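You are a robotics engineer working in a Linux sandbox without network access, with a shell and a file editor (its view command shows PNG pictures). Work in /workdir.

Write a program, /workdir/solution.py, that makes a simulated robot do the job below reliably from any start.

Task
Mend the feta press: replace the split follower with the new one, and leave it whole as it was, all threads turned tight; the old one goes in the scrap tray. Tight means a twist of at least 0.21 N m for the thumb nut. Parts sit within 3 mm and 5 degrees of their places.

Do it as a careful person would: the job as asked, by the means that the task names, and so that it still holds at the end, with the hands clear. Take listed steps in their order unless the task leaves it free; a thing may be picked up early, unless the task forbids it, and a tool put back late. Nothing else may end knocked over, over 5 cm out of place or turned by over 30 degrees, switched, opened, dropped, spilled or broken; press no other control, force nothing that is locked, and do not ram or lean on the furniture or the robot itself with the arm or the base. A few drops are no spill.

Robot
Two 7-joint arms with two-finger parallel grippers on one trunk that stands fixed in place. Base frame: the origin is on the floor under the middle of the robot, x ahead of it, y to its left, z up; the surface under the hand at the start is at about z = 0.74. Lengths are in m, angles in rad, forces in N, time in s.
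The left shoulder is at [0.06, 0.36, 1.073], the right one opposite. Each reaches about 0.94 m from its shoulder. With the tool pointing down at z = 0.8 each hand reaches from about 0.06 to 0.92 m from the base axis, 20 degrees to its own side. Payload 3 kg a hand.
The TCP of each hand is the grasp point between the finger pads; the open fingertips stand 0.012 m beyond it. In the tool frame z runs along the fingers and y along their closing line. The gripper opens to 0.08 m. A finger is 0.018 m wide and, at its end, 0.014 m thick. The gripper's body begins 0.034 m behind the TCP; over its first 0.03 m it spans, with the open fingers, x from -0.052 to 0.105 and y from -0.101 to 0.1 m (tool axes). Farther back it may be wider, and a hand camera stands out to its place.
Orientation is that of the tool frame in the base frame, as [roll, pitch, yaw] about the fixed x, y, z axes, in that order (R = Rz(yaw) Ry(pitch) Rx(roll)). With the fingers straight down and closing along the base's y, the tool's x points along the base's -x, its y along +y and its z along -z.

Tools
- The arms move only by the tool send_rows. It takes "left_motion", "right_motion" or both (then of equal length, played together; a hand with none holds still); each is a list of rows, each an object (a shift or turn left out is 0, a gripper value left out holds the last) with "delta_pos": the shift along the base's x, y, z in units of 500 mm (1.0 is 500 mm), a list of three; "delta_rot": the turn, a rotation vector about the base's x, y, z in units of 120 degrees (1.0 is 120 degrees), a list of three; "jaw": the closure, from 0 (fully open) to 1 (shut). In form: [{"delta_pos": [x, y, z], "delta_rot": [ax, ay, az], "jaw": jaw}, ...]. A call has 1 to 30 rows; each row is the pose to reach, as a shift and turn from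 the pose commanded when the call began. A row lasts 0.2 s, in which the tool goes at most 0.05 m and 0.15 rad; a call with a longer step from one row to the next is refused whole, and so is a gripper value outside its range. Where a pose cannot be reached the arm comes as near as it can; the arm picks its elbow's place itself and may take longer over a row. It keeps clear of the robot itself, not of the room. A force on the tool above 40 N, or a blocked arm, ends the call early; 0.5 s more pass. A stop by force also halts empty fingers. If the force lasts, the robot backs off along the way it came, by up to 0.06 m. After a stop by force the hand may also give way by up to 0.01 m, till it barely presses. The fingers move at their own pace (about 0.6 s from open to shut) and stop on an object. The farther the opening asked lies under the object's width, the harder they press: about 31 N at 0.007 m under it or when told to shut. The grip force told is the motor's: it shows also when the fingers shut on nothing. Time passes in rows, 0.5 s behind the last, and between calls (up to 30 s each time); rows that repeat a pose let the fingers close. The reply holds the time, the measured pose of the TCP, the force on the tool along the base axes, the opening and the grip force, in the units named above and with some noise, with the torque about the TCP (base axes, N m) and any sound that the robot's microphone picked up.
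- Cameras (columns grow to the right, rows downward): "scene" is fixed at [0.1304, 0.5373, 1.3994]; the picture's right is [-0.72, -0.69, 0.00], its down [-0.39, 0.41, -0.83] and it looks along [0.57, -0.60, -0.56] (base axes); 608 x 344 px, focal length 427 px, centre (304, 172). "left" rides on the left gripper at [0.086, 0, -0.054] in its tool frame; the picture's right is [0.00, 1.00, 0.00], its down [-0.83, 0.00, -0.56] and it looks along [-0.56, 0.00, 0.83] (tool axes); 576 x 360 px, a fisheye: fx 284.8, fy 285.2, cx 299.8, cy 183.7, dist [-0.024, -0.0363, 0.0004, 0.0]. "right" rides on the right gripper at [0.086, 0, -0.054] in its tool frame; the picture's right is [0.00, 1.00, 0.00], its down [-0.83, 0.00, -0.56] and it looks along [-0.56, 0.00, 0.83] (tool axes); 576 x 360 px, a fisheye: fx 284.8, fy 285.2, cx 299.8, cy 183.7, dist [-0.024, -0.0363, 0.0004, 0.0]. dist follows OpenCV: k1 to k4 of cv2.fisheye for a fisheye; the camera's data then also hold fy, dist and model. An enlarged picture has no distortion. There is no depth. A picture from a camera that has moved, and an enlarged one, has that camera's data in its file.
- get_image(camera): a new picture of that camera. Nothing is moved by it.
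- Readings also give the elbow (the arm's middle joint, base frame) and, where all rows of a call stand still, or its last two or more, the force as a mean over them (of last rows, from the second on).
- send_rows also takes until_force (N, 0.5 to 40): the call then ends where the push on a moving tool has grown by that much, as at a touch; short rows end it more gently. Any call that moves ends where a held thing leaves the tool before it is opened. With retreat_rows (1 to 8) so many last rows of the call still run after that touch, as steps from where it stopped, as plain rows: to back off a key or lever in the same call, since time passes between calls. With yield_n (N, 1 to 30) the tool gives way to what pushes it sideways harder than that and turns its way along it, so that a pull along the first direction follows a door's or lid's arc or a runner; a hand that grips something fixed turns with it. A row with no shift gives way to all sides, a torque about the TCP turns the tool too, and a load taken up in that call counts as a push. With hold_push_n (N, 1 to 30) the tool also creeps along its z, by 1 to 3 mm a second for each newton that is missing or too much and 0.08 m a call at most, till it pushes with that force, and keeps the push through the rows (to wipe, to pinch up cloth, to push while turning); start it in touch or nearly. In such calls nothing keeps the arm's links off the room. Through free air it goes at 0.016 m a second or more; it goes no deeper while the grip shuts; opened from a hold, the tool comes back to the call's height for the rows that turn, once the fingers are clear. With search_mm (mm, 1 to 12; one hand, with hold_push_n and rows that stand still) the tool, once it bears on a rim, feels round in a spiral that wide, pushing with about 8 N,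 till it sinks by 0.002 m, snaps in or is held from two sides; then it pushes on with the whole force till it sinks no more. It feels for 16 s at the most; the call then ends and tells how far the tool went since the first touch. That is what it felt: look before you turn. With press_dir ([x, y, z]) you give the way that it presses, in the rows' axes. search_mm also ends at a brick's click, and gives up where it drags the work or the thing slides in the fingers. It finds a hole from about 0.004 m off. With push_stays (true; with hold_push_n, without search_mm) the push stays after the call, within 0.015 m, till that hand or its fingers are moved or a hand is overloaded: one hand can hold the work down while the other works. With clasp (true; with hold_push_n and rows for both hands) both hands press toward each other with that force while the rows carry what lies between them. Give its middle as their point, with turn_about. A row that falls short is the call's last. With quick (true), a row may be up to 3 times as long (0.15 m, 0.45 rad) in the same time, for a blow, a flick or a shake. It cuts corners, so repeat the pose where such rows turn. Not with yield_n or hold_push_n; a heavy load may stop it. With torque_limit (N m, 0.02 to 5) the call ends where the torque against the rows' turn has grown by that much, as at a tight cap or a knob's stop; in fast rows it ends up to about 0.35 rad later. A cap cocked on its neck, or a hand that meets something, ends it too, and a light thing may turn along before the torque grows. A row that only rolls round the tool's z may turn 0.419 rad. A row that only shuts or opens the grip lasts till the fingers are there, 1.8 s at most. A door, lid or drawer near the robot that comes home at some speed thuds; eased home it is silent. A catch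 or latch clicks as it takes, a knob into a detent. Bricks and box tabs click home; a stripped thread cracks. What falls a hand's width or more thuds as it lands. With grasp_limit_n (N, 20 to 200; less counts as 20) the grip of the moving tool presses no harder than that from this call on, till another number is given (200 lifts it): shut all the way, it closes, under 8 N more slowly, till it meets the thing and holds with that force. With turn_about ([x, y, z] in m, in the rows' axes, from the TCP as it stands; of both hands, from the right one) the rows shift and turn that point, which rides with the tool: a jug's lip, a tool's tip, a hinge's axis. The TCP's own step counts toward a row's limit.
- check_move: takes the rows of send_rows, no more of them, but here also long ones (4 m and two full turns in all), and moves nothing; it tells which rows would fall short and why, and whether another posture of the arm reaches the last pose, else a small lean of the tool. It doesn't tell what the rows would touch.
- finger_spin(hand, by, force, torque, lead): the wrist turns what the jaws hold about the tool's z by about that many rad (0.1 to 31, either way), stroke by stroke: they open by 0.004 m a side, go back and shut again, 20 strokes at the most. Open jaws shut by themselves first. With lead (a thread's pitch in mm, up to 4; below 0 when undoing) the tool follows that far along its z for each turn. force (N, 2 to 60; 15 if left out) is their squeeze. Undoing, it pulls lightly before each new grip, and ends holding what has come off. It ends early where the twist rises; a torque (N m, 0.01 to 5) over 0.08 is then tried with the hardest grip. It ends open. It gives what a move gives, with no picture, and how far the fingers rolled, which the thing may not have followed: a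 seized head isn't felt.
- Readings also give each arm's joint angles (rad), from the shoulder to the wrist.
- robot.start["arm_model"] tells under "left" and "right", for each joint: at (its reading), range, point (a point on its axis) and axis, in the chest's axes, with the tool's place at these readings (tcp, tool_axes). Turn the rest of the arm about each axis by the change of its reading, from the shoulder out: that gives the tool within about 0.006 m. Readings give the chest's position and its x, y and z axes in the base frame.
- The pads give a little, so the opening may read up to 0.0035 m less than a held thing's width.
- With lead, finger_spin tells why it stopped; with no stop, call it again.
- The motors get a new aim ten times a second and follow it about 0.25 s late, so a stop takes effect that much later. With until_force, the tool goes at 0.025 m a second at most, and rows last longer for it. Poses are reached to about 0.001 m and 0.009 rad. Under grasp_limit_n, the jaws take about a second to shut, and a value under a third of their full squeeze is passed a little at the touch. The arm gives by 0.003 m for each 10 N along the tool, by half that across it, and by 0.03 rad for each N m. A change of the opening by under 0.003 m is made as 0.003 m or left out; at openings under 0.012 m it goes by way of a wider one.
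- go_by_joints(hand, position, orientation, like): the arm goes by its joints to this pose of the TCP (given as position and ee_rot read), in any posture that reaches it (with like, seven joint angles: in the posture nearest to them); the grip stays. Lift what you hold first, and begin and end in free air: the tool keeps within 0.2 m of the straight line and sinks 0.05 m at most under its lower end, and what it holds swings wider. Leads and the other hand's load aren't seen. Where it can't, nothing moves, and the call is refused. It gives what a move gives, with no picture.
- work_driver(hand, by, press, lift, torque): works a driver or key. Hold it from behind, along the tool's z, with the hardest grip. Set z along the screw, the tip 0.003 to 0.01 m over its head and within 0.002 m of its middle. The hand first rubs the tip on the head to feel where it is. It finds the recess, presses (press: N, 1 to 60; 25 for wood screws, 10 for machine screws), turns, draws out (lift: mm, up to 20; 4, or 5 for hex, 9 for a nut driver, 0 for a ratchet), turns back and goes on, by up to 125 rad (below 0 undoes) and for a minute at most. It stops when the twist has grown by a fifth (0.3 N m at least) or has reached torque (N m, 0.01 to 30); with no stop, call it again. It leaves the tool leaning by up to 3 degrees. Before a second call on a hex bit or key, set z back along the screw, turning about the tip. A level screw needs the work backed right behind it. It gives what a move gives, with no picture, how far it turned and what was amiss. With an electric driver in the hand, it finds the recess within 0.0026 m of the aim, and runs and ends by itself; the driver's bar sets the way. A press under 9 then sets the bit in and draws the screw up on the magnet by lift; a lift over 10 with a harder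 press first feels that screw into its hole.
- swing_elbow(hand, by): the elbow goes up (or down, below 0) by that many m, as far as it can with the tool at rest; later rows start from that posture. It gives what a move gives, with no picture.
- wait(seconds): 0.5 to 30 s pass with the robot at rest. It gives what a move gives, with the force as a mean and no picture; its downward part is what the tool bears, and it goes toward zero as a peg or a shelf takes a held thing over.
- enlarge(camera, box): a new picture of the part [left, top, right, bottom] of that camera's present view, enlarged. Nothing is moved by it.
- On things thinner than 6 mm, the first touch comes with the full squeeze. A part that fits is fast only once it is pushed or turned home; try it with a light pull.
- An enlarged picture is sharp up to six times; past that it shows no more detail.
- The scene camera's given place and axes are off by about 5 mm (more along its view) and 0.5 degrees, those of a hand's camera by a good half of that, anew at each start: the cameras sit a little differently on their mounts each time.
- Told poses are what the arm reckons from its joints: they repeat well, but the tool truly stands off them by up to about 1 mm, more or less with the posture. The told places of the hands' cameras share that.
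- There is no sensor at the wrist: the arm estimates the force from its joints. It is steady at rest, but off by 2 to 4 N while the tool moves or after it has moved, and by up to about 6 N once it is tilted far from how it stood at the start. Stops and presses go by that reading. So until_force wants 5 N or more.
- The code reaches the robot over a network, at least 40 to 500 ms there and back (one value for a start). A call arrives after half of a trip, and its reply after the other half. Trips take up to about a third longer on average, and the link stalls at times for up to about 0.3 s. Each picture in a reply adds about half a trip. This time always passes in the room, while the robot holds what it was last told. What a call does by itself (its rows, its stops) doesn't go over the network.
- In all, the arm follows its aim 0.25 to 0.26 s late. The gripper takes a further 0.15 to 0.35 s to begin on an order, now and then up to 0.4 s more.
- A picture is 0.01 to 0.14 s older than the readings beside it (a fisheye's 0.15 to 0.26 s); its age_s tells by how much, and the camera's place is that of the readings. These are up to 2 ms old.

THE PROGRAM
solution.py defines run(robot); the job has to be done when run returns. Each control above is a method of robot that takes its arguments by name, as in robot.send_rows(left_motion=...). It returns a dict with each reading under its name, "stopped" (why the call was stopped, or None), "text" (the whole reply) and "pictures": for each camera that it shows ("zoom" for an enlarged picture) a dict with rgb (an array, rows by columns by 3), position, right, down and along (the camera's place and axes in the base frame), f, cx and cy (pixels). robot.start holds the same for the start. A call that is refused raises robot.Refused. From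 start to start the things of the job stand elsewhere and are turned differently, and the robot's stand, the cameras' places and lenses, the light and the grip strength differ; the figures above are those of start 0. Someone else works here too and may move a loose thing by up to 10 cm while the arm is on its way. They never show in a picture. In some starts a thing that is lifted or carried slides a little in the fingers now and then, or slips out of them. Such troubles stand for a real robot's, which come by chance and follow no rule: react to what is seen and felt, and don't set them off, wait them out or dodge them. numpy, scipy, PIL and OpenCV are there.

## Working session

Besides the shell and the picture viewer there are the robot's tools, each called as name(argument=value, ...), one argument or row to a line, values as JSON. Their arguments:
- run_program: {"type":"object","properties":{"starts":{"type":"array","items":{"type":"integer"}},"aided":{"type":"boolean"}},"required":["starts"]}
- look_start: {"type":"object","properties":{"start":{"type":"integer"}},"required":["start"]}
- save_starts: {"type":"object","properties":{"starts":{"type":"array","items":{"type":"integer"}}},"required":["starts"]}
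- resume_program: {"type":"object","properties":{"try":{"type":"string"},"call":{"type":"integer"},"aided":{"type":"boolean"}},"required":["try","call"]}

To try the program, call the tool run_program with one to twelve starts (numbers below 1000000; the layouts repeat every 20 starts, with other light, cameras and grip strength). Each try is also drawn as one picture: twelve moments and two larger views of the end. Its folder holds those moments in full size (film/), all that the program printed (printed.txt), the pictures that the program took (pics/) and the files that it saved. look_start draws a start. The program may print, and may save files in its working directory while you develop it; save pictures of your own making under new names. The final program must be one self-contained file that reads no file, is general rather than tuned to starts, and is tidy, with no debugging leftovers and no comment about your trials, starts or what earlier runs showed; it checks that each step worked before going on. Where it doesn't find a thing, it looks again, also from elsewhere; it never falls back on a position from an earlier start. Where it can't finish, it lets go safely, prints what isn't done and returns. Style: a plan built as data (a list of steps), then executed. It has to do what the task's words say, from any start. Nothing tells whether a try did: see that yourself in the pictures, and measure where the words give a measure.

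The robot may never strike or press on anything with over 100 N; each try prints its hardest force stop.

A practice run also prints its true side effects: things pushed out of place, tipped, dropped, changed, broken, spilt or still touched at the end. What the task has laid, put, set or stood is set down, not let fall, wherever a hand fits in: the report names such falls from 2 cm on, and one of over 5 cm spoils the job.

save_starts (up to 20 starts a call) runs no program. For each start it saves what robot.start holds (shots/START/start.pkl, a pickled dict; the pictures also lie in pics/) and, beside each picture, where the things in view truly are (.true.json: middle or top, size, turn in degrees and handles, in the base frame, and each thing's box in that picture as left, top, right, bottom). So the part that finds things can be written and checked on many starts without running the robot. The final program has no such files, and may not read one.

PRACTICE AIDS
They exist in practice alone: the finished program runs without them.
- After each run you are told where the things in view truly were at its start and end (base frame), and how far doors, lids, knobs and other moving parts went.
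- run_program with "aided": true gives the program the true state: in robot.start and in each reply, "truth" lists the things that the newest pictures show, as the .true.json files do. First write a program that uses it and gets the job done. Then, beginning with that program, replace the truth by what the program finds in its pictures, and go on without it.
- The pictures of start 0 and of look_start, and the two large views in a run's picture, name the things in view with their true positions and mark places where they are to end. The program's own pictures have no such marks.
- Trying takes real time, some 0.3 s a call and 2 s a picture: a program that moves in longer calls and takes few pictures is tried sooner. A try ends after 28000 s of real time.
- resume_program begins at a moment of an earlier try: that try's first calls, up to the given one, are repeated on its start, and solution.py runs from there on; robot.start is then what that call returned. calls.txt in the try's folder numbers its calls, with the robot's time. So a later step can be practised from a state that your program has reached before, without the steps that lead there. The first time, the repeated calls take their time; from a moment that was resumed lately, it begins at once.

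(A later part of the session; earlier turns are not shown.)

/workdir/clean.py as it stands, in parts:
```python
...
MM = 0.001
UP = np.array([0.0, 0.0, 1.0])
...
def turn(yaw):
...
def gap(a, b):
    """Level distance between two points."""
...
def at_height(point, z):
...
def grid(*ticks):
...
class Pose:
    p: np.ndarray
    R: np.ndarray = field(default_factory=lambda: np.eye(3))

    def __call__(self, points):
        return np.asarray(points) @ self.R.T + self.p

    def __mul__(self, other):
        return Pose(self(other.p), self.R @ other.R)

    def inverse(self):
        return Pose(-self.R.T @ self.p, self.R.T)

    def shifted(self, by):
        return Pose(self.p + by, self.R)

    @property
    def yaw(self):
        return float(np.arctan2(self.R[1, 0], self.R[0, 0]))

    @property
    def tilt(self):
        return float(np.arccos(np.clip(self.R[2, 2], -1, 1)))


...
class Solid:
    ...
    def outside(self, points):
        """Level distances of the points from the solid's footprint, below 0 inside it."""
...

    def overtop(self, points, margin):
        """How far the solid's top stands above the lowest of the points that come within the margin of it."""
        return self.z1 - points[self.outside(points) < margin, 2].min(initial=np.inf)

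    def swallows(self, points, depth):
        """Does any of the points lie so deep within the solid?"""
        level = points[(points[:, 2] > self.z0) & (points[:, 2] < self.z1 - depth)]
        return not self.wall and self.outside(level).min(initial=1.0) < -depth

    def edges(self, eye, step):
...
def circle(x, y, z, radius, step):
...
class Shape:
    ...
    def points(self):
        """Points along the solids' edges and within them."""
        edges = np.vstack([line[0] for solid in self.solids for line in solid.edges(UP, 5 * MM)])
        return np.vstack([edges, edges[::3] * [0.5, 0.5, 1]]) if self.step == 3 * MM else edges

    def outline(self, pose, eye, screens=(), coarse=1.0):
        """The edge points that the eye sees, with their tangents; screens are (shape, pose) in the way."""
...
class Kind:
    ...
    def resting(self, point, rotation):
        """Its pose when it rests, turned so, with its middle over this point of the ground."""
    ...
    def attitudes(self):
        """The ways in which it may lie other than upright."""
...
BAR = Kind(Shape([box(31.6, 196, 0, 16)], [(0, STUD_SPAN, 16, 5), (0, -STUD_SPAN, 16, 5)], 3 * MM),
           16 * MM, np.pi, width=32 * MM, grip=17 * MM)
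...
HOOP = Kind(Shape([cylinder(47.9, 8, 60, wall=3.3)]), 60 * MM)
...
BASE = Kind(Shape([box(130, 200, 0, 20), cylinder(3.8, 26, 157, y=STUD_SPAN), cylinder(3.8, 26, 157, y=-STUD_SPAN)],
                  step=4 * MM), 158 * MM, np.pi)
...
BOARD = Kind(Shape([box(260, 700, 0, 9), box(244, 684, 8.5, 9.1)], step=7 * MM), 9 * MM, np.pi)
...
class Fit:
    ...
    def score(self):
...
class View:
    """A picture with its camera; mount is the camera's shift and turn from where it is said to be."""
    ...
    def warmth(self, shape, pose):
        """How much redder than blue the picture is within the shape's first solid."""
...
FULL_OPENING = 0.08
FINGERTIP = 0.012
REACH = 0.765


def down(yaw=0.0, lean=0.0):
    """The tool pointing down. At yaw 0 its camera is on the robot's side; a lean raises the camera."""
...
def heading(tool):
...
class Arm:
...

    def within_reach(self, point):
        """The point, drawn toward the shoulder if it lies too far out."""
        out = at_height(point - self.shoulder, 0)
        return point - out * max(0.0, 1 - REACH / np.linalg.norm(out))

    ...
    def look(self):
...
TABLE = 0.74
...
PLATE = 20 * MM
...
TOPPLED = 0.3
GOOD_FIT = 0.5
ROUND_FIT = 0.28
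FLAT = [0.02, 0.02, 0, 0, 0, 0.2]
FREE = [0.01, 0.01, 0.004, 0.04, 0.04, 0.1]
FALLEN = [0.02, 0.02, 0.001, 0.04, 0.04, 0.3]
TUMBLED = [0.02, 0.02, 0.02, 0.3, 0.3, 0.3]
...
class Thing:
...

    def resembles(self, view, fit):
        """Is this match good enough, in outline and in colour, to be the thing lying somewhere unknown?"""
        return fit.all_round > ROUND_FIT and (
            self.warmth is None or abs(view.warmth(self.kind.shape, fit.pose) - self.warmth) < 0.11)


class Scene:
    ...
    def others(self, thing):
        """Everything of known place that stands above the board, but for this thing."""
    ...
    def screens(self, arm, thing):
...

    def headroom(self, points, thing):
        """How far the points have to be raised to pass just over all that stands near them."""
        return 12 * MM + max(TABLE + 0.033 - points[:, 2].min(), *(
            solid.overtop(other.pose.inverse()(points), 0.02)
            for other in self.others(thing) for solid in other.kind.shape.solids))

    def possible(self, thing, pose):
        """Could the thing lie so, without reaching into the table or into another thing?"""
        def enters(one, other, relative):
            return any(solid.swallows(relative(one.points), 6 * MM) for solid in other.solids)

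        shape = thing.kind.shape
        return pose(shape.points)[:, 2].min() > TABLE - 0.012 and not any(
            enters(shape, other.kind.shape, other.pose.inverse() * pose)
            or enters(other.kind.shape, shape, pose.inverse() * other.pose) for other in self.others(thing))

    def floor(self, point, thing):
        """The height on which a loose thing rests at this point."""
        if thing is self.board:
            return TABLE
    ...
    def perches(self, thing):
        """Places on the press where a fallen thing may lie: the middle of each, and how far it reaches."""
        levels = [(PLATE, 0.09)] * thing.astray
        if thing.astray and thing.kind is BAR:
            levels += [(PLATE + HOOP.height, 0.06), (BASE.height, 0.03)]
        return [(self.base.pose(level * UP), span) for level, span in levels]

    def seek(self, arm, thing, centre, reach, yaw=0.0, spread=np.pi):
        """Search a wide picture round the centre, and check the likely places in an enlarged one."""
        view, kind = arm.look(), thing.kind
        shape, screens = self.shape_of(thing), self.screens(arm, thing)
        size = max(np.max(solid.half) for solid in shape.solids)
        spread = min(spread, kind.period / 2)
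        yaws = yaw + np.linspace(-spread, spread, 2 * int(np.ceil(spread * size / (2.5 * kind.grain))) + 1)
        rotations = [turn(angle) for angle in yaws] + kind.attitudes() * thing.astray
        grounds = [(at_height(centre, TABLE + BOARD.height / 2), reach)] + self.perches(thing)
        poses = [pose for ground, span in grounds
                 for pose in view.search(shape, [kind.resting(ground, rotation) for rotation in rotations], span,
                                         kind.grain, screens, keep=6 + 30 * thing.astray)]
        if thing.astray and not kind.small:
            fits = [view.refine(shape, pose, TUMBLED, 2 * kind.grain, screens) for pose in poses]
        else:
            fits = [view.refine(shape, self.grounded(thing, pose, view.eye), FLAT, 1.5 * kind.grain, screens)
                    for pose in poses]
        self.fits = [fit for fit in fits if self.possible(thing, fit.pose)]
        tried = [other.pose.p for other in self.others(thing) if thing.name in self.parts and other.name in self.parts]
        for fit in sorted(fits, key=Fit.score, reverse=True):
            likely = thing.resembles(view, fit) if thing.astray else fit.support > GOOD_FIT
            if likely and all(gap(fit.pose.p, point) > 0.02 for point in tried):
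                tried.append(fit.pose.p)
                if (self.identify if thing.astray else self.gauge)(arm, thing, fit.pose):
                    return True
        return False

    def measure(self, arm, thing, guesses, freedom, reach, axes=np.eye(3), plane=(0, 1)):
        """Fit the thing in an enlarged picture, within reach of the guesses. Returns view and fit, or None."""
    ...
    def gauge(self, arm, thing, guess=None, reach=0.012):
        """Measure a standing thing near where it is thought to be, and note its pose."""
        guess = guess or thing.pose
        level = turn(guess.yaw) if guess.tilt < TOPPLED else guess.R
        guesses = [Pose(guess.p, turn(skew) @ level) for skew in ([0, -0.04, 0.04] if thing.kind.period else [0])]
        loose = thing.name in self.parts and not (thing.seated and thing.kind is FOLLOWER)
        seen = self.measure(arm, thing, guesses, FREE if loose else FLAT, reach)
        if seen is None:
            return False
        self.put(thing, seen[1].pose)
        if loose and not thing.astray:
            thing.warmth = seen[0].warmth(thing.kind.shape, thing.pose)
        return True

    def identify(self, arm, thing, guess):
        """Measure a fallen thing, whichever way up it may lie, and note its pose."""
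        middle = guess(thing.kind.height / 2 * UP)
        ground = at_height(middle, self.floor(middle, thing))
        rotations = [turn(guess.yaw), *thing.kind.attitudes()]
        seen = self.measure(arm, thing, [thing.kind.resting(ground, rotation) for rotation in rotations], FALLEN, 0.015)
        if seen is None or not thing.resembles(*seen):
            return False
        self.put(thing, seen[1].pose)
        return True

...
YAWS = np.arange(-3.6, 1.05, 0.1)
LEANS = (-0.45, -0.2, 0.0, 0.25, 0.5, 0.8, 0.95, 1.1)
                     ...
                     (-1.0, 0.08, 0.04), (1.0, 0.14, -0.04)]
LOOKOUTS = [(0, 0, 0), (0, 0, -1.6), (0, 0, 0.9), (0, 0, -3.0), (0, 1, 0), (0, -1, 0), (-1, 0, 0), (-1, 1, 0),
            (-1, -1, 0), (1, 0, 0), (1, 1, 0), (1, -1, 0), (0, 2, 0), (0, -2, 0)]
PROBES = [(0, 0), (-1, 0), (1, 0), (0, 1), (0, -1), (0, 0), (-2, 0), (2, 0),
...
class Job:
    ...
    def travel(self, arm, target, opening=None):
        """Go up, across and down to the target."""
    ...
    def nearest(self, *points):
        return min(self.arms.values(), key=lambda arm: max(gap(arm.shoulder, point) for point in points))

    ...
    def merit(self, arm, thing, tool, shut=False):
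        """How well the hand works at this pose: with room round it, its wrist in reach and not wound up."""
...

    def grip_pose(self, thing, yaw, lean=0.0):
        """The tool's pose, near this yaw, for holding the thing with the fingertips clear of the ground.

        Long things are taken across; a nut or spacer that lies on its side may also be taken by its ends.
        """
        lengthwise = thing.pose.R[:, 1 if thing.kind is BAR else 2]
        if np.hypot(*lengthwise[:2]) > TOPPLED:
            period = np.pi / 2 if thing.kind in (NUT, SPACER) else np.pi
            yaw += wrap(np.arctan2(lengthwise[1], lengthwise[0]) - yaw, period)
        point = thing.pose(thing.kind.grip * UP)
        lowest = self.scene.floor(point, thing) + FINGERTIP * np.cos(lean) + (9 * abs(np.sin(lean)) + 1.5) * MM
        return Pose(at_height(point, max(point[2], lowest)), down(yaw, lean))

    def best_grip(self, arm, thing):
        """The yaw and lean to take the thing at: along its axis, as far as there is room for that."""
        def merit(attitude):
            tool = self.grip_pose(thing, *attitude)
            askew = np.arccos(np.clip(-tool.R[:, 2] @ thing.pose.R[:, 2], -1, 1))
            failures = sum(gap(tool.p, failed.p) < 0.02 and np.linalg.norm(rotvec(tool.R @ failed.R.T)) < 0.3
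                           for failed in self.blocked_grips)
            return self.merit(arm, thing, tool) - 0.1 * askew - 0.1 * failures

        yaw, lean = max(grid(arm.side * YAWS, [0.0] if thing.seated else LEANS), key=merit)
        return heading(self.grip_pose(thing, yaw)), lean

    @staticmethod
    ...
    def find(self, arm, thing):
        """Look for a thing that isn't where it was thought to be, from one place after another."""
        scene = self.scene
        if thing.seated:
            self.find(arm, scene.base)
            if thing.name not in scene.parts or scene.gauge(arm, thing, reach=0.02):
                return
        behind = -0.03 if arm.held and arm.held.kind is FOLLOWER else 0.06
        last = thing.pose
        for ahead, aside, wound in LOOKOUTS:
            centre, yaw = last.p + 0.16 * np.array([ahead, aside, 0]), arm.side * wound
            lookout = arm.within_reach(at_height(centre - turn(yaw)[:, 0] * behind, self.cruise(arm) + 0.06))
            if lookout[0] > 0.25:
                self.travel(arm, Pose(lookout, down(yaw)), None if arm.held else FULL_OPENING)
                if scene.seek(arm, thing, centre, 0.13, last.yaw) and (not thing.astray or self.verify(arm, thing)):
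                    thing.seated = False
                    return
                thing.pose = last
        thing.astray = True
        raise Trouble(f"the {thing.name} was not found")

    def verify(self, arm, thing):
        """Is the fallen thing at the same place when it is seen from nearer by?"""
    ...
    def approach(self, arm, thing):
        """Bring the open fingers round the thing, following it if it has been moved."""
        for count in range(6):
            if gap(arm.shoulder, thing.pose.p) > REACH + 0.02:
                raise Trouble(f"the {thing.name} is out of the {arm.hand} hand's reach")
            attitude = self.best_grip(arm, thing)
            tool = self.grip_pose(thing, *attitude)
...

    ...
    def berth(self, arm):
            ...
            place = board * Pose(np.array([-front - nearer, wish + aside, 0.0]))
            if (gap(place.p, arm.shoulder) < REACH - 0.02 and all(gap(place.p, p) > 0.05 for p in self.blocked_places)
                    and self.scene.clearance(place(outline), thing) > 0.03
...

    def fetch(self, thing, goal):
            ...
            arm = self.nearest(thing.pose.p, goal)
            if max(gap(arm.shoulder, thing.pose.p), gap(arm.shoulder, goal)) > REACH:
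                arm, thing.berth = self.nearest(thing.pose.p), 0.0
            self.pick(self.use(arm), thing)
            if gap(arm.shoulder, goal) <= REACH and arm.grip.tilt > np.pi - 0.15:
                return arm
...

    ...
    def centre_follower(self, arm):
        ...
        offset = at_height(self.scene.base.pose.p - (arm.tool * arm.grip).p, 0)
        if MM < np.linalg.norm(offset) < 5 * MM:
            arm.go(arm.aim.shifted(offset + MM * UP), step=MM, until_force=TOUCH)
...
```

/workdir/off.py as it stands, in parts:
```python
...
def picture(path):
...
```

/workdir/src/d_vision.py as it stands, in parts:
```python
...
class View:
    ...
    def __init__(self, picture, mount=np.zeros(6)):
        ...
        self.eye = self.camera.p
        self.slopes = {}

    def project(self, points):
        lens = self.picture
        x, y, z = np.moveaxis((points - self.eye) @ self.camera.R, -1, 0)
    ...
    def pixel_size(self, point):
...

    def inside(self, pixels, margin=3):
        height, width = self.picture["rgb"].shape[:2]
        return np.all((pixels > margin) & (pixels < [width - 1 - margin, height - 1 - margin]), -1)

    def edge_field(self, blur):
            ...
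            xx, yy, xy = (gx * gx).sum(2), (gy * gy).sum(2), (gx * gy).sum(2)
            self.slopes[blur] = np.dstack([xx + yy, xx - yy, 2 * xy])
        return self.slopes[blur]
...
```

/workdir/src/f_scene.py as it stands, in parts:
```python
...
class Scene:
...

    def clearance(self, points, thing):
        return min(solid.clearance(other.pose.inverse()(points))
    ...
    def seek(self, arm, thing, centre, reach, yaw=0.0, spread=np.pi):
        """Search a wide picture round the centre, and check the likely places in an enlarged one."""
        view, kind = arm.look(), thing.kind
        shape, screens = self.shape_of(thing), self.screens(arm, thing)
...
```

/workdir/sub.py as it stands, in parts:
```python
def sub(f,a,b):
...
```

View /workdir/v/a108.png

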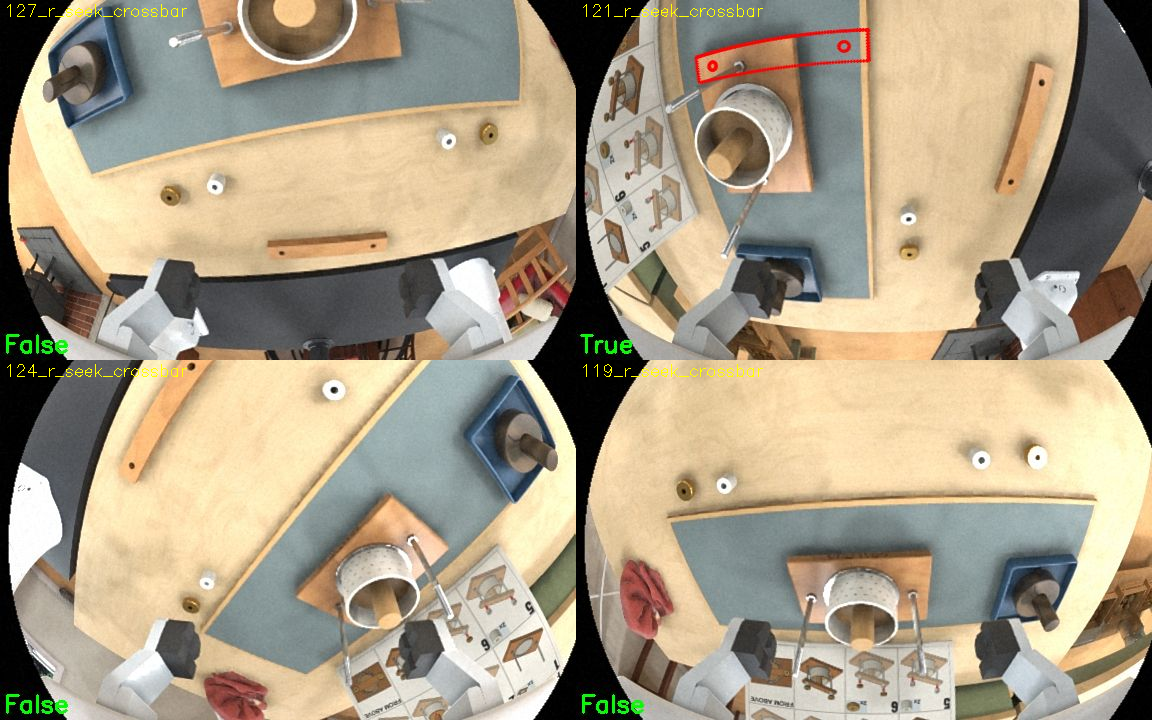

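```bash
cd /workdir && cat > e1.py <<'EOF'
from sub import sub
# shapes
sub('b_shapes.py','''    def overtop(self, points, margin):
        """How far the solid's top stands above the lowest of the points that come within the margin of it."""
        return self.z1 - points[self.outside(points) < margin, 2].min(initial=np.inf)

    def swallows(self, points, depth):
        """Does any of the points lie so deep within the solid?"""
        level = points[(points[:, 2] > self.z0) & (points[:, 2] < self.z1 - depth)]
        return not self.wall and self.outside(level).min(initial=1.0) < -depth
''','''    def swallows(self, points, depth):
        """Does any of the points lie so deep within the solid, or within its hollow?"""
        level = points[(points[:, 2] > self.z0) & (points[:, 2] < self.z1 - depth)]
        return self.outside(level).min(initial=1.0) < -depth
''')
sub('b_shapes.py','''        """Points along the solids' edges and within them."""
        edges = np.vstack([line[0] for solid in self.solids for line in solid.edges(UP, 5 * MM)])
        return np.vstack([edges, edges[::3] * [0.5, 0.5, 1]]) if self.step == 3 * MM else edges
''','''        """Points along the solids' edges, and halfway from there to their middles."""
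        points = []
        for solid in self.solids:
            edges = np.vstack([line[0] for line in solid.edges(UP, 5 * MM)])
            points += [edges, (edges + [*solid.centre, (solid.z0 + solid.z1) / 2]) / 2]
        return np.vstack(points)
''')
# scene
sub('f_scene.py','''    def headroom(self, points, thing):
        """How far the points have to be raised to pass just over all that stands near them."""
        return 12 * MM + max(TABLE + 0.033 - points[:, 2].min(), *(
            solid.overtop(other.pose.inverse()(points), 0.02)
            for other in self.others(thing) for solid in other.kind.shape.solids))

    def possible(self, thing, pose):
        """Could the thing lie so, without reaching into the table or into another thing?"""
        def enters(one, other, relative):
            return any(solid.swallows(relative(one.points), 6 * MM) for solid in other.solids)

        shape = thing.kind.shape
        return pose(shape.points)[:, 2].min() > TABLE - 0.012 and not any(
            enters(shape, other.kind.shape, other.pose.inverse() * pose)
            or enters(other.kind.shape, shape, pose.inverse() * other.pose) for other in self.others(thing))
''','''    def possible(self, thing, pose):
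        """Could the thing lie so? It cannot reach into the table or another thing, nor lie flat in the hoop."""
        points = pose(thing.kind.shape.points)
        hollow = [self.tray] + [self.hoop] * (pose.tilt < 1.0)
        return points[:, 2].min() > TABLE - 0.012 and not any(
            solid.swallows(other.pose.inverse()(points), 6 * MM)
            for other in self.others(thing) if other not in hollow for solid in other.kind.shape.solids)

    def could_be(self, thing, view, fit):
        """Is this match good enough, in outline, colour and place, to be the thing lying somewhere unknown?"""
        return (fit.all_round > ROUND_FIT and (thing.kind.small or self.possible(thing, fit.pose))
                and (thing.warmth is None or abs(view.warmth(thing.kind.shape, fit.pose) - thing.warmth) < 0.11))
''')
sub('f_scene.py','''
    def resembles(self, view, fit):
        """Is this match good enough, in outline and in colour, to be the thing lying somewhere unknown?"""
        return fit.all_round > ROUND_FIT and (
            self.warmth is None or abs(view.warmth(self.kind.shape, fit.pose) - self.warmth) < 0.11)
''','''
    @property
    def tumbled(self):
        """It is large enough to lie propped on other things, at any height and tilt."""
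        return self.astray and not self.kind.small
''')
sub('f_scene.py','''        levels = [(PLATE, 0.09)] * thing.astray
        if thing.astray and thing.kind is BAR:
            levels += [(PLATE + HOOP.height, 0.06), (BASE.height, 0.03)]
''','''        levels = [(PLATE, 0.09)] * thing.astray + [(PLATE + HOOP.height, 0.06), (BASE.height, 0.03)] * thing.tumbled
''')
sub('f_scene.py','''        if thing.astray and not kind.small:
            fits''','''        if thing.tumbled:
            fits''')
sub('f_scene.py','''        self.fits = [fit for fit in fits if self.possible(thing, fit.pose)]
''','')
sub('f_scene.py','''likely = thing.resembles(view, fit) if thing.astray''','''likely = self.could_be(thing, view, fit) if thing.astray''')
sub('f_scene.py','''        level = turn(guess.yaw) if guess.tilt < TOPPLED else guess.R
''','''        level = guess.R if guess.tilt > (0.06 if thing.tumbled else TOPPLED) else turn(guess.yaw)
''')
sub('f_scene.py','''        middle = guess(thing.kind.height / 2 * UP)
        ground = at_height(middle, self.floor(middle, thing))
        rotations = [turn(guess.yaw), *thing.kind.attitudes()]
        seen = self.measure(arm, thing, [thing.kind.resting(ground, rotation) for rotation in rotations], FALLEN, 0.015)
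        if seen is None or not thing.resembles(*seen):
            return False
''','''        kind, middle = thing.kind, guess(thing.kind.height / 2 * UP)
        ground = at_height(middle, self.floor(middle, thing))
        guesses = [kind.resting(ground, rotation) for rotation in (turn(guess.yaw), *kind.attitudes())]
        seen = self.measure(arm, thing, *((guesses, FALLEN) if kind.small else ([guess], TUMBLED)), 0.015)
        if seen is None or not self.could_be(thing, *seen) or not (kind.small or seen[1].score() > SURE_SCORE):
            return False
''')
sub('f_scene.py','''ROUND_FIT = 0.28
''','''ROUND_FIT = 0.28
SURE_SCORE = 1.0
''')
# arm
sub('e_arm.py','''REACH = 0.765
''','''REACH = 0.765
ACROSS = 0.45
''')
sub('e_arm.py','''    def within_reach(self, point):
        """The point, drawn toward the shoulder if it lies too far out."""
        out''','''    def stretch(self, point):
        """How far the arm has to reach for the point; a way across the trunk to the other arm counts for more."""
        return gap(self.shoulder, point) + 5 * max(0.0, -self.side * point[1] - ACROSS * point[0])

    def within_reach(self, point):
        """The point, drawn away from the trunk and the other arm, and toward the shoulder if it lies too far out."""
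        x = max(point[0], 0.28)
        point = np.array([x, self.side * max(self.side * point[1], -ACROSS * x), point[2]])
        out''')
# job
sub('g_job.py','''max(gap(arm.shoulder, point) for point in points))''','''max(arm.stretch(point) for point in points))''')
sub('g_job.py','''if gap(arm.shoulder, thing.pose.p) > REACH + 0.02:''','''if arm.stretch(thing.pose.p) > REACH + 0.02:''')
sub('g_job.py','''if (gap(place.p, arm.shoulder) < REACH - 0.02 and''','''if (arm.stretch(place.p) < REACH - 0.02 and''')
sub('g_job.py','''if max(gap(arm.shoulder, thing.pose.p), gap(arm.shoulder, goal)) > REACH:''','''if max(arm.stretch(thing.pose.p), arm.stretch(goal)) > REACH:''')
sub('g_job.py','''if gap(arm.shoulder, goal) <= REACH and''','''if arm.stretch(goal) <= REACH and''')
sub('g_job.py','''LOOKOUTS = [(0, 0, 0), (0, 0, -1.6), (0, 0, 0.9), (0, 0, -3.0), (0, 1, 0), (0, -1, 0), (-1, 0, 0), (-1, 1, 0),
            (-1, -1, 0), (1, 0, 0), (1, 1, 0), (1, -1, 0), (0, 2, 0), (0, -2, 0)]''',
'''LOOKOUTS = [(0, 0, 0), (0, 0, -1.6), (0, 0, 0.9), (0, 0, -3.0), (0, 1, 0), (0, -1, 0), (-1, 0, -1.6), (-1, 1, -1.6),
            (-1, -1, -1.6), (1, 0, 0), (1, 1, 0), (1, -1, 0), (0, 2, 0), (0, -2, 0), (-2, 0, -2.4)]''')
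sub('g_job.py','''            if thing.name not in scene.parts or scene.gauge(arm, thing, reach=0.02):
                return''','''            if scene.gauge(arm, thing, reach=0.025) or thing.name not in scene.parts:
                return''')
sub('g_job.py','''            if lookout[0] > 0.25:
                self.travel(arm, Pose(lookout, down(yaw)), None if arm.held else FULL_OPENING)
                if scene.seek(arm, thing, centre, 0.13, last.yaw) and (not thing.astray or self.verify(arm, thing)):
                    thing.seated = False
                    return
                thing.pose = last
''','''            self.travel(arm, Pose(lookout, down(yaw)), None if arm.held else FULL_OPENING)
            if scene.seek(arm, thing, centre, reach, last.yaw) and (not thing.astray or self.verify(arm, thing)):
                thing.seated = False
                return
            thing.pose = last
''')
sub('g_job.py','''        last = thing.pose
        for ahead''','''        last, reach = thing.pose, 0.18 if thing.tumbled else 0.13
        for ahead''')
sub('g_job.py','''        if MM < np.linalg.norm(offset) < 5 * MM:''','''        if np.linalg.norm(offset) > MM:''')
# a higher grip beside the board's edge
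sub('g_job.py','''    def grip_pose(self, thing, yaw, lean=0.0):
        """The tool's pose, near this yaw, for holding the thing with the fingertips clear of the ground.
''','''    def grip_pose(self, thing, yaw, lean=0.0, ledge=0.0):
        """The tool's pose, near this yaw, for holding the thing with the fingertips over the ground and a ledge on it.
''')
sub('g_job.py','''        return Pose(at_height(point, max(point[2], lowest)), down(yaw, lean))''','''        return Pose(at_height(point, max(point[2], lowest + ledge)), down(yaw, lean))''')
sub('g_job.py','''        """The yaw and lean to take the thing at: along its axis, as far as there is room for that."""''',
'''        """The yaw, lean and ledge to take the thing at: low and along its axis, as far as there is room for that."""''')
sub('g_job.py','''            return self.merit(arm, thing, tool) - 0.1 * askew - 0.1 * failures

        yaw, lean = max(grid(arm.side * YAWS, [0.0] if thing.seated else LEANS), key=merit)
        return heading(self.grip_pose(thing, yaw)), lean
''','''            return self.merit(arm, thing, tool) - 0.1 * askew - 0.1 * failures - 15 * attitude[2]

        leans, ledges = ([0.0], [0.0]) if thing.seated else (LEANS, [0.0, BOARD.height])
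        yaw, lean, ledge = max(grid(arm.side * YAWS, leans, ledges), key=merit)
        return heading(self.grip_pose(thing, yaw)), lean, ledge
''')
EOF
PYTHONPATH=. python3 e1.py && sh build.sh && cat > t20.py <<'EOF'
import pickle,glob,sys,time,numpy as np
from clean import *
class A: pass
def load(f):
    d=pickle.load(open(f,'rb')); sc=Scene()
    al={t.name:t for t in [sc.board,sc.base,sc.tray,sc.hoop,*sc.studs.values(),*sc.parts.values()]}
    for n,(p,R,s) in d['things'].items(): al[n].pose=Pose(p,R); al[n].seated=s
    a=A(); a.held=None; a.opening=d['opening']; a.tool=Pose(*d['tool']); v=View(d['pic'],d['mount']); a.look=lambda:v
    th=al[d['thing']]; th.astray=True; th.seated=False
    return d,sc,a,v,th
if __name__=='__main__':
  for s,first,cnt in [(103,86,5),(104,84,4),(105,97,3),(106,92,4),(107,94,4),(108,119,4),(109,98,5)]:
    if str(s) not in sys.argv[1:]: continue
    for f in [f for f in sorted(glob.glob(f'runs/016_start{s}/*seek*.pkl')) if int(f.split('/')[-1][:3])>=first][:cnt]:
        d,sc,a,v,th=load(f); sc.identify=lambda *x:False; t0=time.time(); F=[]
        cb=sc.could_be
        def cb2(t,v,fit):
            r=cb(t,v,fit)
            if r: F.append(fit)
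            return r
        sc.could_be=cb2
        T=[t for t in d['truth'] if t['name']==d['thing']]; c=np.array(T[0]['centre']) if T else np.zeros(3)
        sc.seek(a,th,d['centre'],0.18,th.pose.yaw); mid=lambda f:f.pose(th.kind.height/2*UP)
        good=[f for f in F if np.linalg.norm(mid(f)-c)<.012]; bad=[f for f in F if np.linalg.norm(mid(f)-c)>=.012]
        sh=lambda f:'%.2f/%.2f w%.2f d%s t%.0f'%(f.support,f.all_round,v.warmth(th.kind.shape,f.pose),np.round((mid(f)-c)*1000).astype(int),np.degrees(f.pose.tilt))
        print(s,f.split('/')[-1][:3],'off %.2f'%np.abs(c-d['centre'])[:2].max(),'true t',T[0]['tilt'] if T else '','GOOD',sh(good[0]) if good else '-','BAD',len(bad),sh(bad[0]) if bad else '-','cpu %.0f'%(time.time()-t0),flush=True)
EOF
(timeout 560 python3 t20.py 103 104 105 108 > o1.txt 2>&1 &) ; timeout 560 python3 t20.py 106 107 109 > o2.txt 2>&1; sleep 20; cat o1.txt o2.txt
```

```text
1567 solution.py
103 086 off 0.12 true t 123 GOOD 0.78/0.63 w0.21 d[ 0 -1 -2] t124 BAD 51 0.65/0.54 w0.05 d[-156  183   57] t25 cpu 17
103 088 off 0.12 true t 123 GOOD 0.79/0.69 w0.23 d[0 3 1] t119 BAD 27 0.62/0.53 w0.06 d[-144  145   71] t120 cpu 16
103 089 off 0.12 true t 123 GOOD 0.82/0.57 w0.20 d[-2  3 -2] t122 BAD 43 0.72/0.57 w0.04 d[-140  200   81] t25 cpu 15
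103 090 off 0.12 true t 123 GOOD 0.70/0.57 w0.20 d[ 0  1 -2] t125 BAD 41 0.65/0.44 w0.04 d[-96 173  56] t27 cpu 17
103 091 off 0.28 true t 123 GOOD - BAD 50 0.65/0.53 w0.05 d[-153  200   50] t26 cpu 18
104 084 off 0.11 true t 121 GOOD - BAD 30 0.63/0.53 w0.04 d[-186  -44   50] t26 cpu 15
104 089 off 0.11 true t 121 GOOD 0.79/0.67 w0.14 d[ 1 -2 -7] t124 BAD 30 0.64/0.50 w0.14 d[18 13 -7] t127 cpu 15
104 094 off 0.11 true t 121 GOOD - BAD 44 0.66/0.46 w0.04 d[-179  -69   96] t23 cpu 18
104 097 off 0.11 true t 121 GOOD 0.63/0.43 w0.16 d[ 2  1 -2] t122 BAD 35 0.65/0.50 w0.03 d[-136  -15  102] t107 cpu 18
105 097 off 0.00 true t 0 GOOD 0.94/0.74 w0.20 d[ 2  0 -2] t1 BAD 1 0.39/0.33 w0.18 d[22  0 -6] t8 cpu 14
105 098 off 0.00 true t 0 GOOD 0.89/0.70 w0.19 d[2 0 1] t2 BAD 1 0.39/0.28 w0.03 d[ 179   88 -163] t7 cpu 12
105 099 off 0.00 true t 0 GOOD 0.86/0.63 w0.24 d[ 1  0 -1] t0 BAD 6 0.53/0.29 w0.23 d[  12   91 -136] t6 cpu 15
108 119 off 0.20 true t 180 GOOD - BAD 26 0.63/0.35 w0.22 d[287 -10  33] t35 cpu 11
108 121 off 0.20 true t 180 GOOD - BAD 15 0.57/0.42 w0.23 d[16 -1  3] t3 cpu 11
108 124 off 0.20 true t 180 GOOD - BAD 14 0.59/0.40 w0.03 d[364   7 169] t28 cpu 12
108 127 off 0.20 true t 180 GOOD - BAD 4 0.68/0.49 w0.22 d[13  0  3] t6 cpu 15
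106 092 off 0.02 true t 34 GOOD 0.67/0.48 w0.09 d[-1 -2  1] t35 BAD 36 0.57/0.48 w0.08 d[-29  -3  48] t35 cpu 17
106 100 off 0.02 true t 34 GOOD 0.67/0.48 w0.10 d[-3 -3 -3] t35 BAD 29 0.65/0.45 w0.08 d[ 0 63 50] t33 cpu 15
106 105 off 0.02 true t 34 GOOD 0.69/0.52 w0.08 d[ 1 -2  4] t36 BAD 38 0.78/0.67 w0.08 d[-4 -6 13] t38 cpu 15
106 112 off 0.02 true t 34 GOOD 0.72/0.60 w0.09 d[-3 -2 -3] t35 BAD 43 0.65/0.50 w0.08 d[26  9 38] t124 cpu 18
107 094 off 0.03 true t 92 GOOD 0.81/0.70 w0.18 d[ 1 -1 -2] t92 BAD 50 0.67/0.58 w0.02 d[-26 115  38] t124 cpu 16
107 098 off 0.03 true t 92 GOOD 0.83/0.68 w0.18 d[ 2 -1 -1] t92 BAD 25 0.65/0.35 w-0.04 d[-11  60  68] t113 cpu 15
107 103 off 0.03 true t 92 GOOD 0.74/0.61 w0.19 d[ 1  1 -1] t93 BAD 37 0.71/0.52 w0.03 d[ -2 118  45] t27 cpu 15
107 106 off 0.03 true t 92 GOOD 0.83/0.71 w0.19 d[ 1  2 -3] t93 BAD 32 0.67/0.56 w0.02 d[38 94 27] t30 cpu 15
109 098 off 0.23 true t 107 GOOD - BAD 31 0.64/0.45 w0.09 d[-181  280   62] t25 cpu 17
109 099 off 0.23 true t 107 GOOD - BAD 37 0.69/0.55 w0.07 d[-147  259   68] t33 cpu 22
109 100 off 0.23 true t 107 GOOD - BAD 40 0.72/0.54 w0.08 d[-165  311   72] t32 cpu 25
109 101 off 0.23 true t 107 GOOD - BAD 39 0.68/0.56 w0.07 d[-123  276   69] t24 cpu 22
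109 104 off 0.39 true t 107 GOOD - BAD 32 0.66/0.52 w0.08 d[-175  322   54] t24 cpu 21
```

```bash
cd /workdir && cat > e2.py <<'EOF'
from sub import sub
sub('d_vision.py','''        self.slopes = {}

''','''        self.slopes = {}
        self.usable = np.pad(np.ones(np.subtract(picture["rgb"].shape[:2], 8), np.uint8), 4)

''')
sub('d_vision.py','''    def inside(self, pixels, margin=3):
        height, width = self.picture["rgb"].shape[:2]
        return np.all((pixels > margin) & (pixels < [width - 1 - margin, height - 1 - margin]), -1)
''','''    def inside(self, pixels):
        """Which of the pixels lie in the usable part of the picture."""
        column, row = np.clip(pixels.round(), 0, np.subtract(self.usable.shape[::-1], 1)).astype(int).T
        return self.usable[row, column] > 0

    def blank(self, points, radius):
        """Disregard the picture so far round these points; to be done before any search in it."""
        for point, pixel in zip(points, self.project(points)):
            if np.abs(pixel).max() < 1e4 and self.pixel_size(point) > 0:
                cv2.circle(self.usable, pixel.round().astype(int).tolist(), int(radius / self.pixel_size(point)), 0, -1)
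''')
sub('d_vision.py','''np.dstack([xx + yy, xx - yy, 2 * xy])''','''np.dstack([xx + yy, xx - yy, 2 * xy]) * self.usable[..., None]''')
sub('f_scene.py','''    def clearance(self, points, thing):''','''    def discount(self, view, thing):
        """The view without the other things' edges, where a tumbled thing might be mistaken for them."""
        for other in [self.board, *self.others(thing)] * thing.tumbled:
            view.blank(other.kind.shape.outline(other.pose, view.eye, coarse=3 * MM / other.kind.shape.step)[0], 5 * MM)
        return view

    def clearance(self, points, thing):''')
sub('f_scene.py','''        view, kind = arm.look(), thing.kind''','''        view, kind = self.discount(arm.look(), thing), thing.kind''')
EOF
cp -r src src_tmp; PYTHONPATH=. python3 e2.py && sh build.sh; (timeout 560 python3 t20.py 103 104 105 108 > o1.txt 2>&1 &) ; timeout 560 python3 t20.py 106 107 109 > o2.txt 2>&1; sleep 30; cat o1.txt o2.txt
```

```text
1581 solution.py
103 086 off 0.12 true t 123 GOOD 0.83/0.70 w0.21 d[-1  0 -1] t124 BAD 42 0.68/0.48 w0.05 d[-151  172   56] t27 cpu 22
103 088 off 0.12 true t 123 GOOD 0.79/0.66 w0.23 d[0 3 1] t119 BAD 24 0.53/0.43 w0.05 d[ 37 276  16] t87 cpu 25
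103 089 off 0.12 true t 123 GOOD 0.81/0.55 w0.20 d[-1  3 -2] t122 BAD 18 0.56/0.45 w0.05 d[-151  190   57] t30 cpu 21
103 090 off 0.12 true t 123 GOOD 0.70/0.57 w0.20 d[ 0  1 -1] t125 BAD 18 0.66/0.44 w0.04 d[-97 171  54] t30 cpu 24
103 091 off 0.28 true t 123 GOOD - BAD 26 0.65/0.47 w0.05 d[-153  201   48] t27 cpu 23
104 084 off 0.11 true t 121 GOOD 0.77/0.67 w0.15 d[ 2 -1 -3] t121 BAD 16 0.65/0.57 w0.08 d[  41 -122   33] t27 cpu 24
104 089 off 0.11 true t 121 GOOD 0.81/0.69 w0.14 d[ 1 -2 -7] t123 BAD 25 0.64/0.50 w0.14 d[18 16 -3] t124 cpu 17
104 094 off 0.11 true t 121 GOOD - BAD 9 0.56/0.37 w0.04 d[-180  -72   64] t36 cpu 17
104 097 off 0.11 true t 121 GOOD 0.80/0.70 w0.16 d[ 0 -1 -6] t122 BAD 31 0.65/0.54 w0.03 d[-141  -30   58] t29 cpu 15
105 097 off 0.00 true t 0 GOOD 0.93/0.70 w0.20 d[ 2  0 -2] t1 BAD 2 0.64/0.28 w0.18 d[-11 -11  11] t18 cpu 13
105 098 off 0.00 true t 0 GOOD 0.90/0.56 w0.19 d[2 0 0] t2 BAD 0 - cpu 14
105 099 off 0.00 true t 0 GOOD 0.86/0.55 w0.24 d[ 1  0 -1] t0 BAD 1 0.50/0.30 w0.04 d[ 184   95 -164] t6 cpu 12
108 119 off 0.20 true t 180 GOOD - BAD 7 0.53/0.40 w0.03 d[356  -2 163] t12 cpu 15
108 121 off 0.20 true t 180 GOOD - BAD 11 0.57/0.42 w0.23 d[16 -1  3] t3 cpu 14
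108 124 off 0.20 true t 180 GOOD - BAD 7 0.59/0.39 w0.03 d[362   7 170] t28 cpu 10
108 127 off 0.20 true t 180 GOOD - BAD 4 0.68/0.49 w0.22 d[13  0  3] t6 cpu 9
106 092 off 0.02 true t 34 GOOD 0.73/0.43 w0.08 d[-5 -3  4] t33 BAD 18 0.72/0.45 w0.09 d[-8 -4 10] t32 cpu 21
106 100 off 0.02 true t 34 GOOD 0.67/0.35 w0.10 d[-3 -3 -3] t35 BAD 35 0.72/0.41 w0.12 d[ 89 127 -51] t113 cpu 26
106 105 off 0.02 true t 34 GOOD 0.81/0.67 w0.07 d[-3 -6  6] t33 BAD 21 0.73/0.43 w0.06 d[-8  1 34] t126 cpu 25
106 112 off 0.02 true t 34 GOOD 0.73/0.43 w0.09 d[-4 -2 -4] t35 BAD 35 0.70/0.39 w0.08 d[25 12 42] t122 cpu 25
107 094 off 0.03 true t 92 GOOD 0.81/0.66 w0.18 d[ 1 -1 -2] t92 BAD 36 0.62/0.53 w0.03 d[-9 86 40] t28 cpu 27
107 098 off 0.03 true t 92 GOOD 0.86/0.65 w0.18 d[ 2 -1 -1] t92 BAD 20 0.65/0.50 w0.17 d[48 38  1] t88 cpu 22
107 103 off 0.03 true t 92 GOOD 0.77/0.63 w0.19 d[ 2  1 -1] t93 BAD 22 0.58/0.41 w0.03 d[ -5 121  82] t29 cpu 19
107 106 off 0.03 true t 92 GOOD 0.87/0.71 w0.19 d[ 1  2 -4] t93 BAD 26 0.74/0.56 w0.01 d[ 41 104  51] t118 cpu 17
109 098 off 0.23 true t 107 GOOD - BAD 20 0.57/0.37 w0.08 d[-206  285  118] t29 cpu 22
109 099 off 0.23 true t 107 GOOD - BAD 26 0.66/0.40 w0.07 d[-152  257   56] t36 cpu 19
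109 100 off 0.23 true t 107 GOOD - BAD 21 0.61/0.45 w0.08 d[-162  309   69] t28 cpu 21
109 101 off 0.23 true t 107 GOOD - BAD 31 0.65/0.53 w0.07 d[-124  276   62] t29 cpu 16
109 104 off 0.39 true t 107 GOOD - BAD 17 0.61/0.41 w0.08 d[-176  309   95] t112 cpu 16
```

```bash
cd /workdir && cat > t21.py <<'EOF'
import sys,glob,cv2
from t20 import *
ims=[]
for s,n in [(103,'086'),(104,'084'),(107,'106'),(106,'100')]:
    f,=glob.glob(f'runs/016_start{s}/{n}*seek*.pkl'); d,sc,a,v,th=load(f); sc.identify=lambda *x:False; F=[]
    cb=sc.could_be
    def cb2(t,v,fit):
        r=cb(t,v,fit)
        if r: F.append(fit)
        return r
    sc.could_be=cb2
    sc.seek(a,th,d['centre'],0.18,th.pose.yaw)
    im=v.picture['rgb'][:,:,::-1].copy(); im[v.usable==0]=im[v.usable==0]*0.7
    im=cv2.resize(im,None,fx=1.6,fy=1.6)
    for fit,col in zip(F,[(0,255,0),(0,0,255),(255,0,0),(255,0,255)]):
        for u in v.project(th.kind.shape.outline(fit.pose,v.eye,sc.screens(a,th))[0]): cv2.circle(im,tuple((u*1.6).astype(int).tolist()),1,col,-1)
    ims.append(im)
cv2.imwrite('v/d.png',np.vstack([np.hstack(ims[:2]),np.hstack(ims[2:])]))
EOF
python3 t21.py
```

```text
(no output)
```

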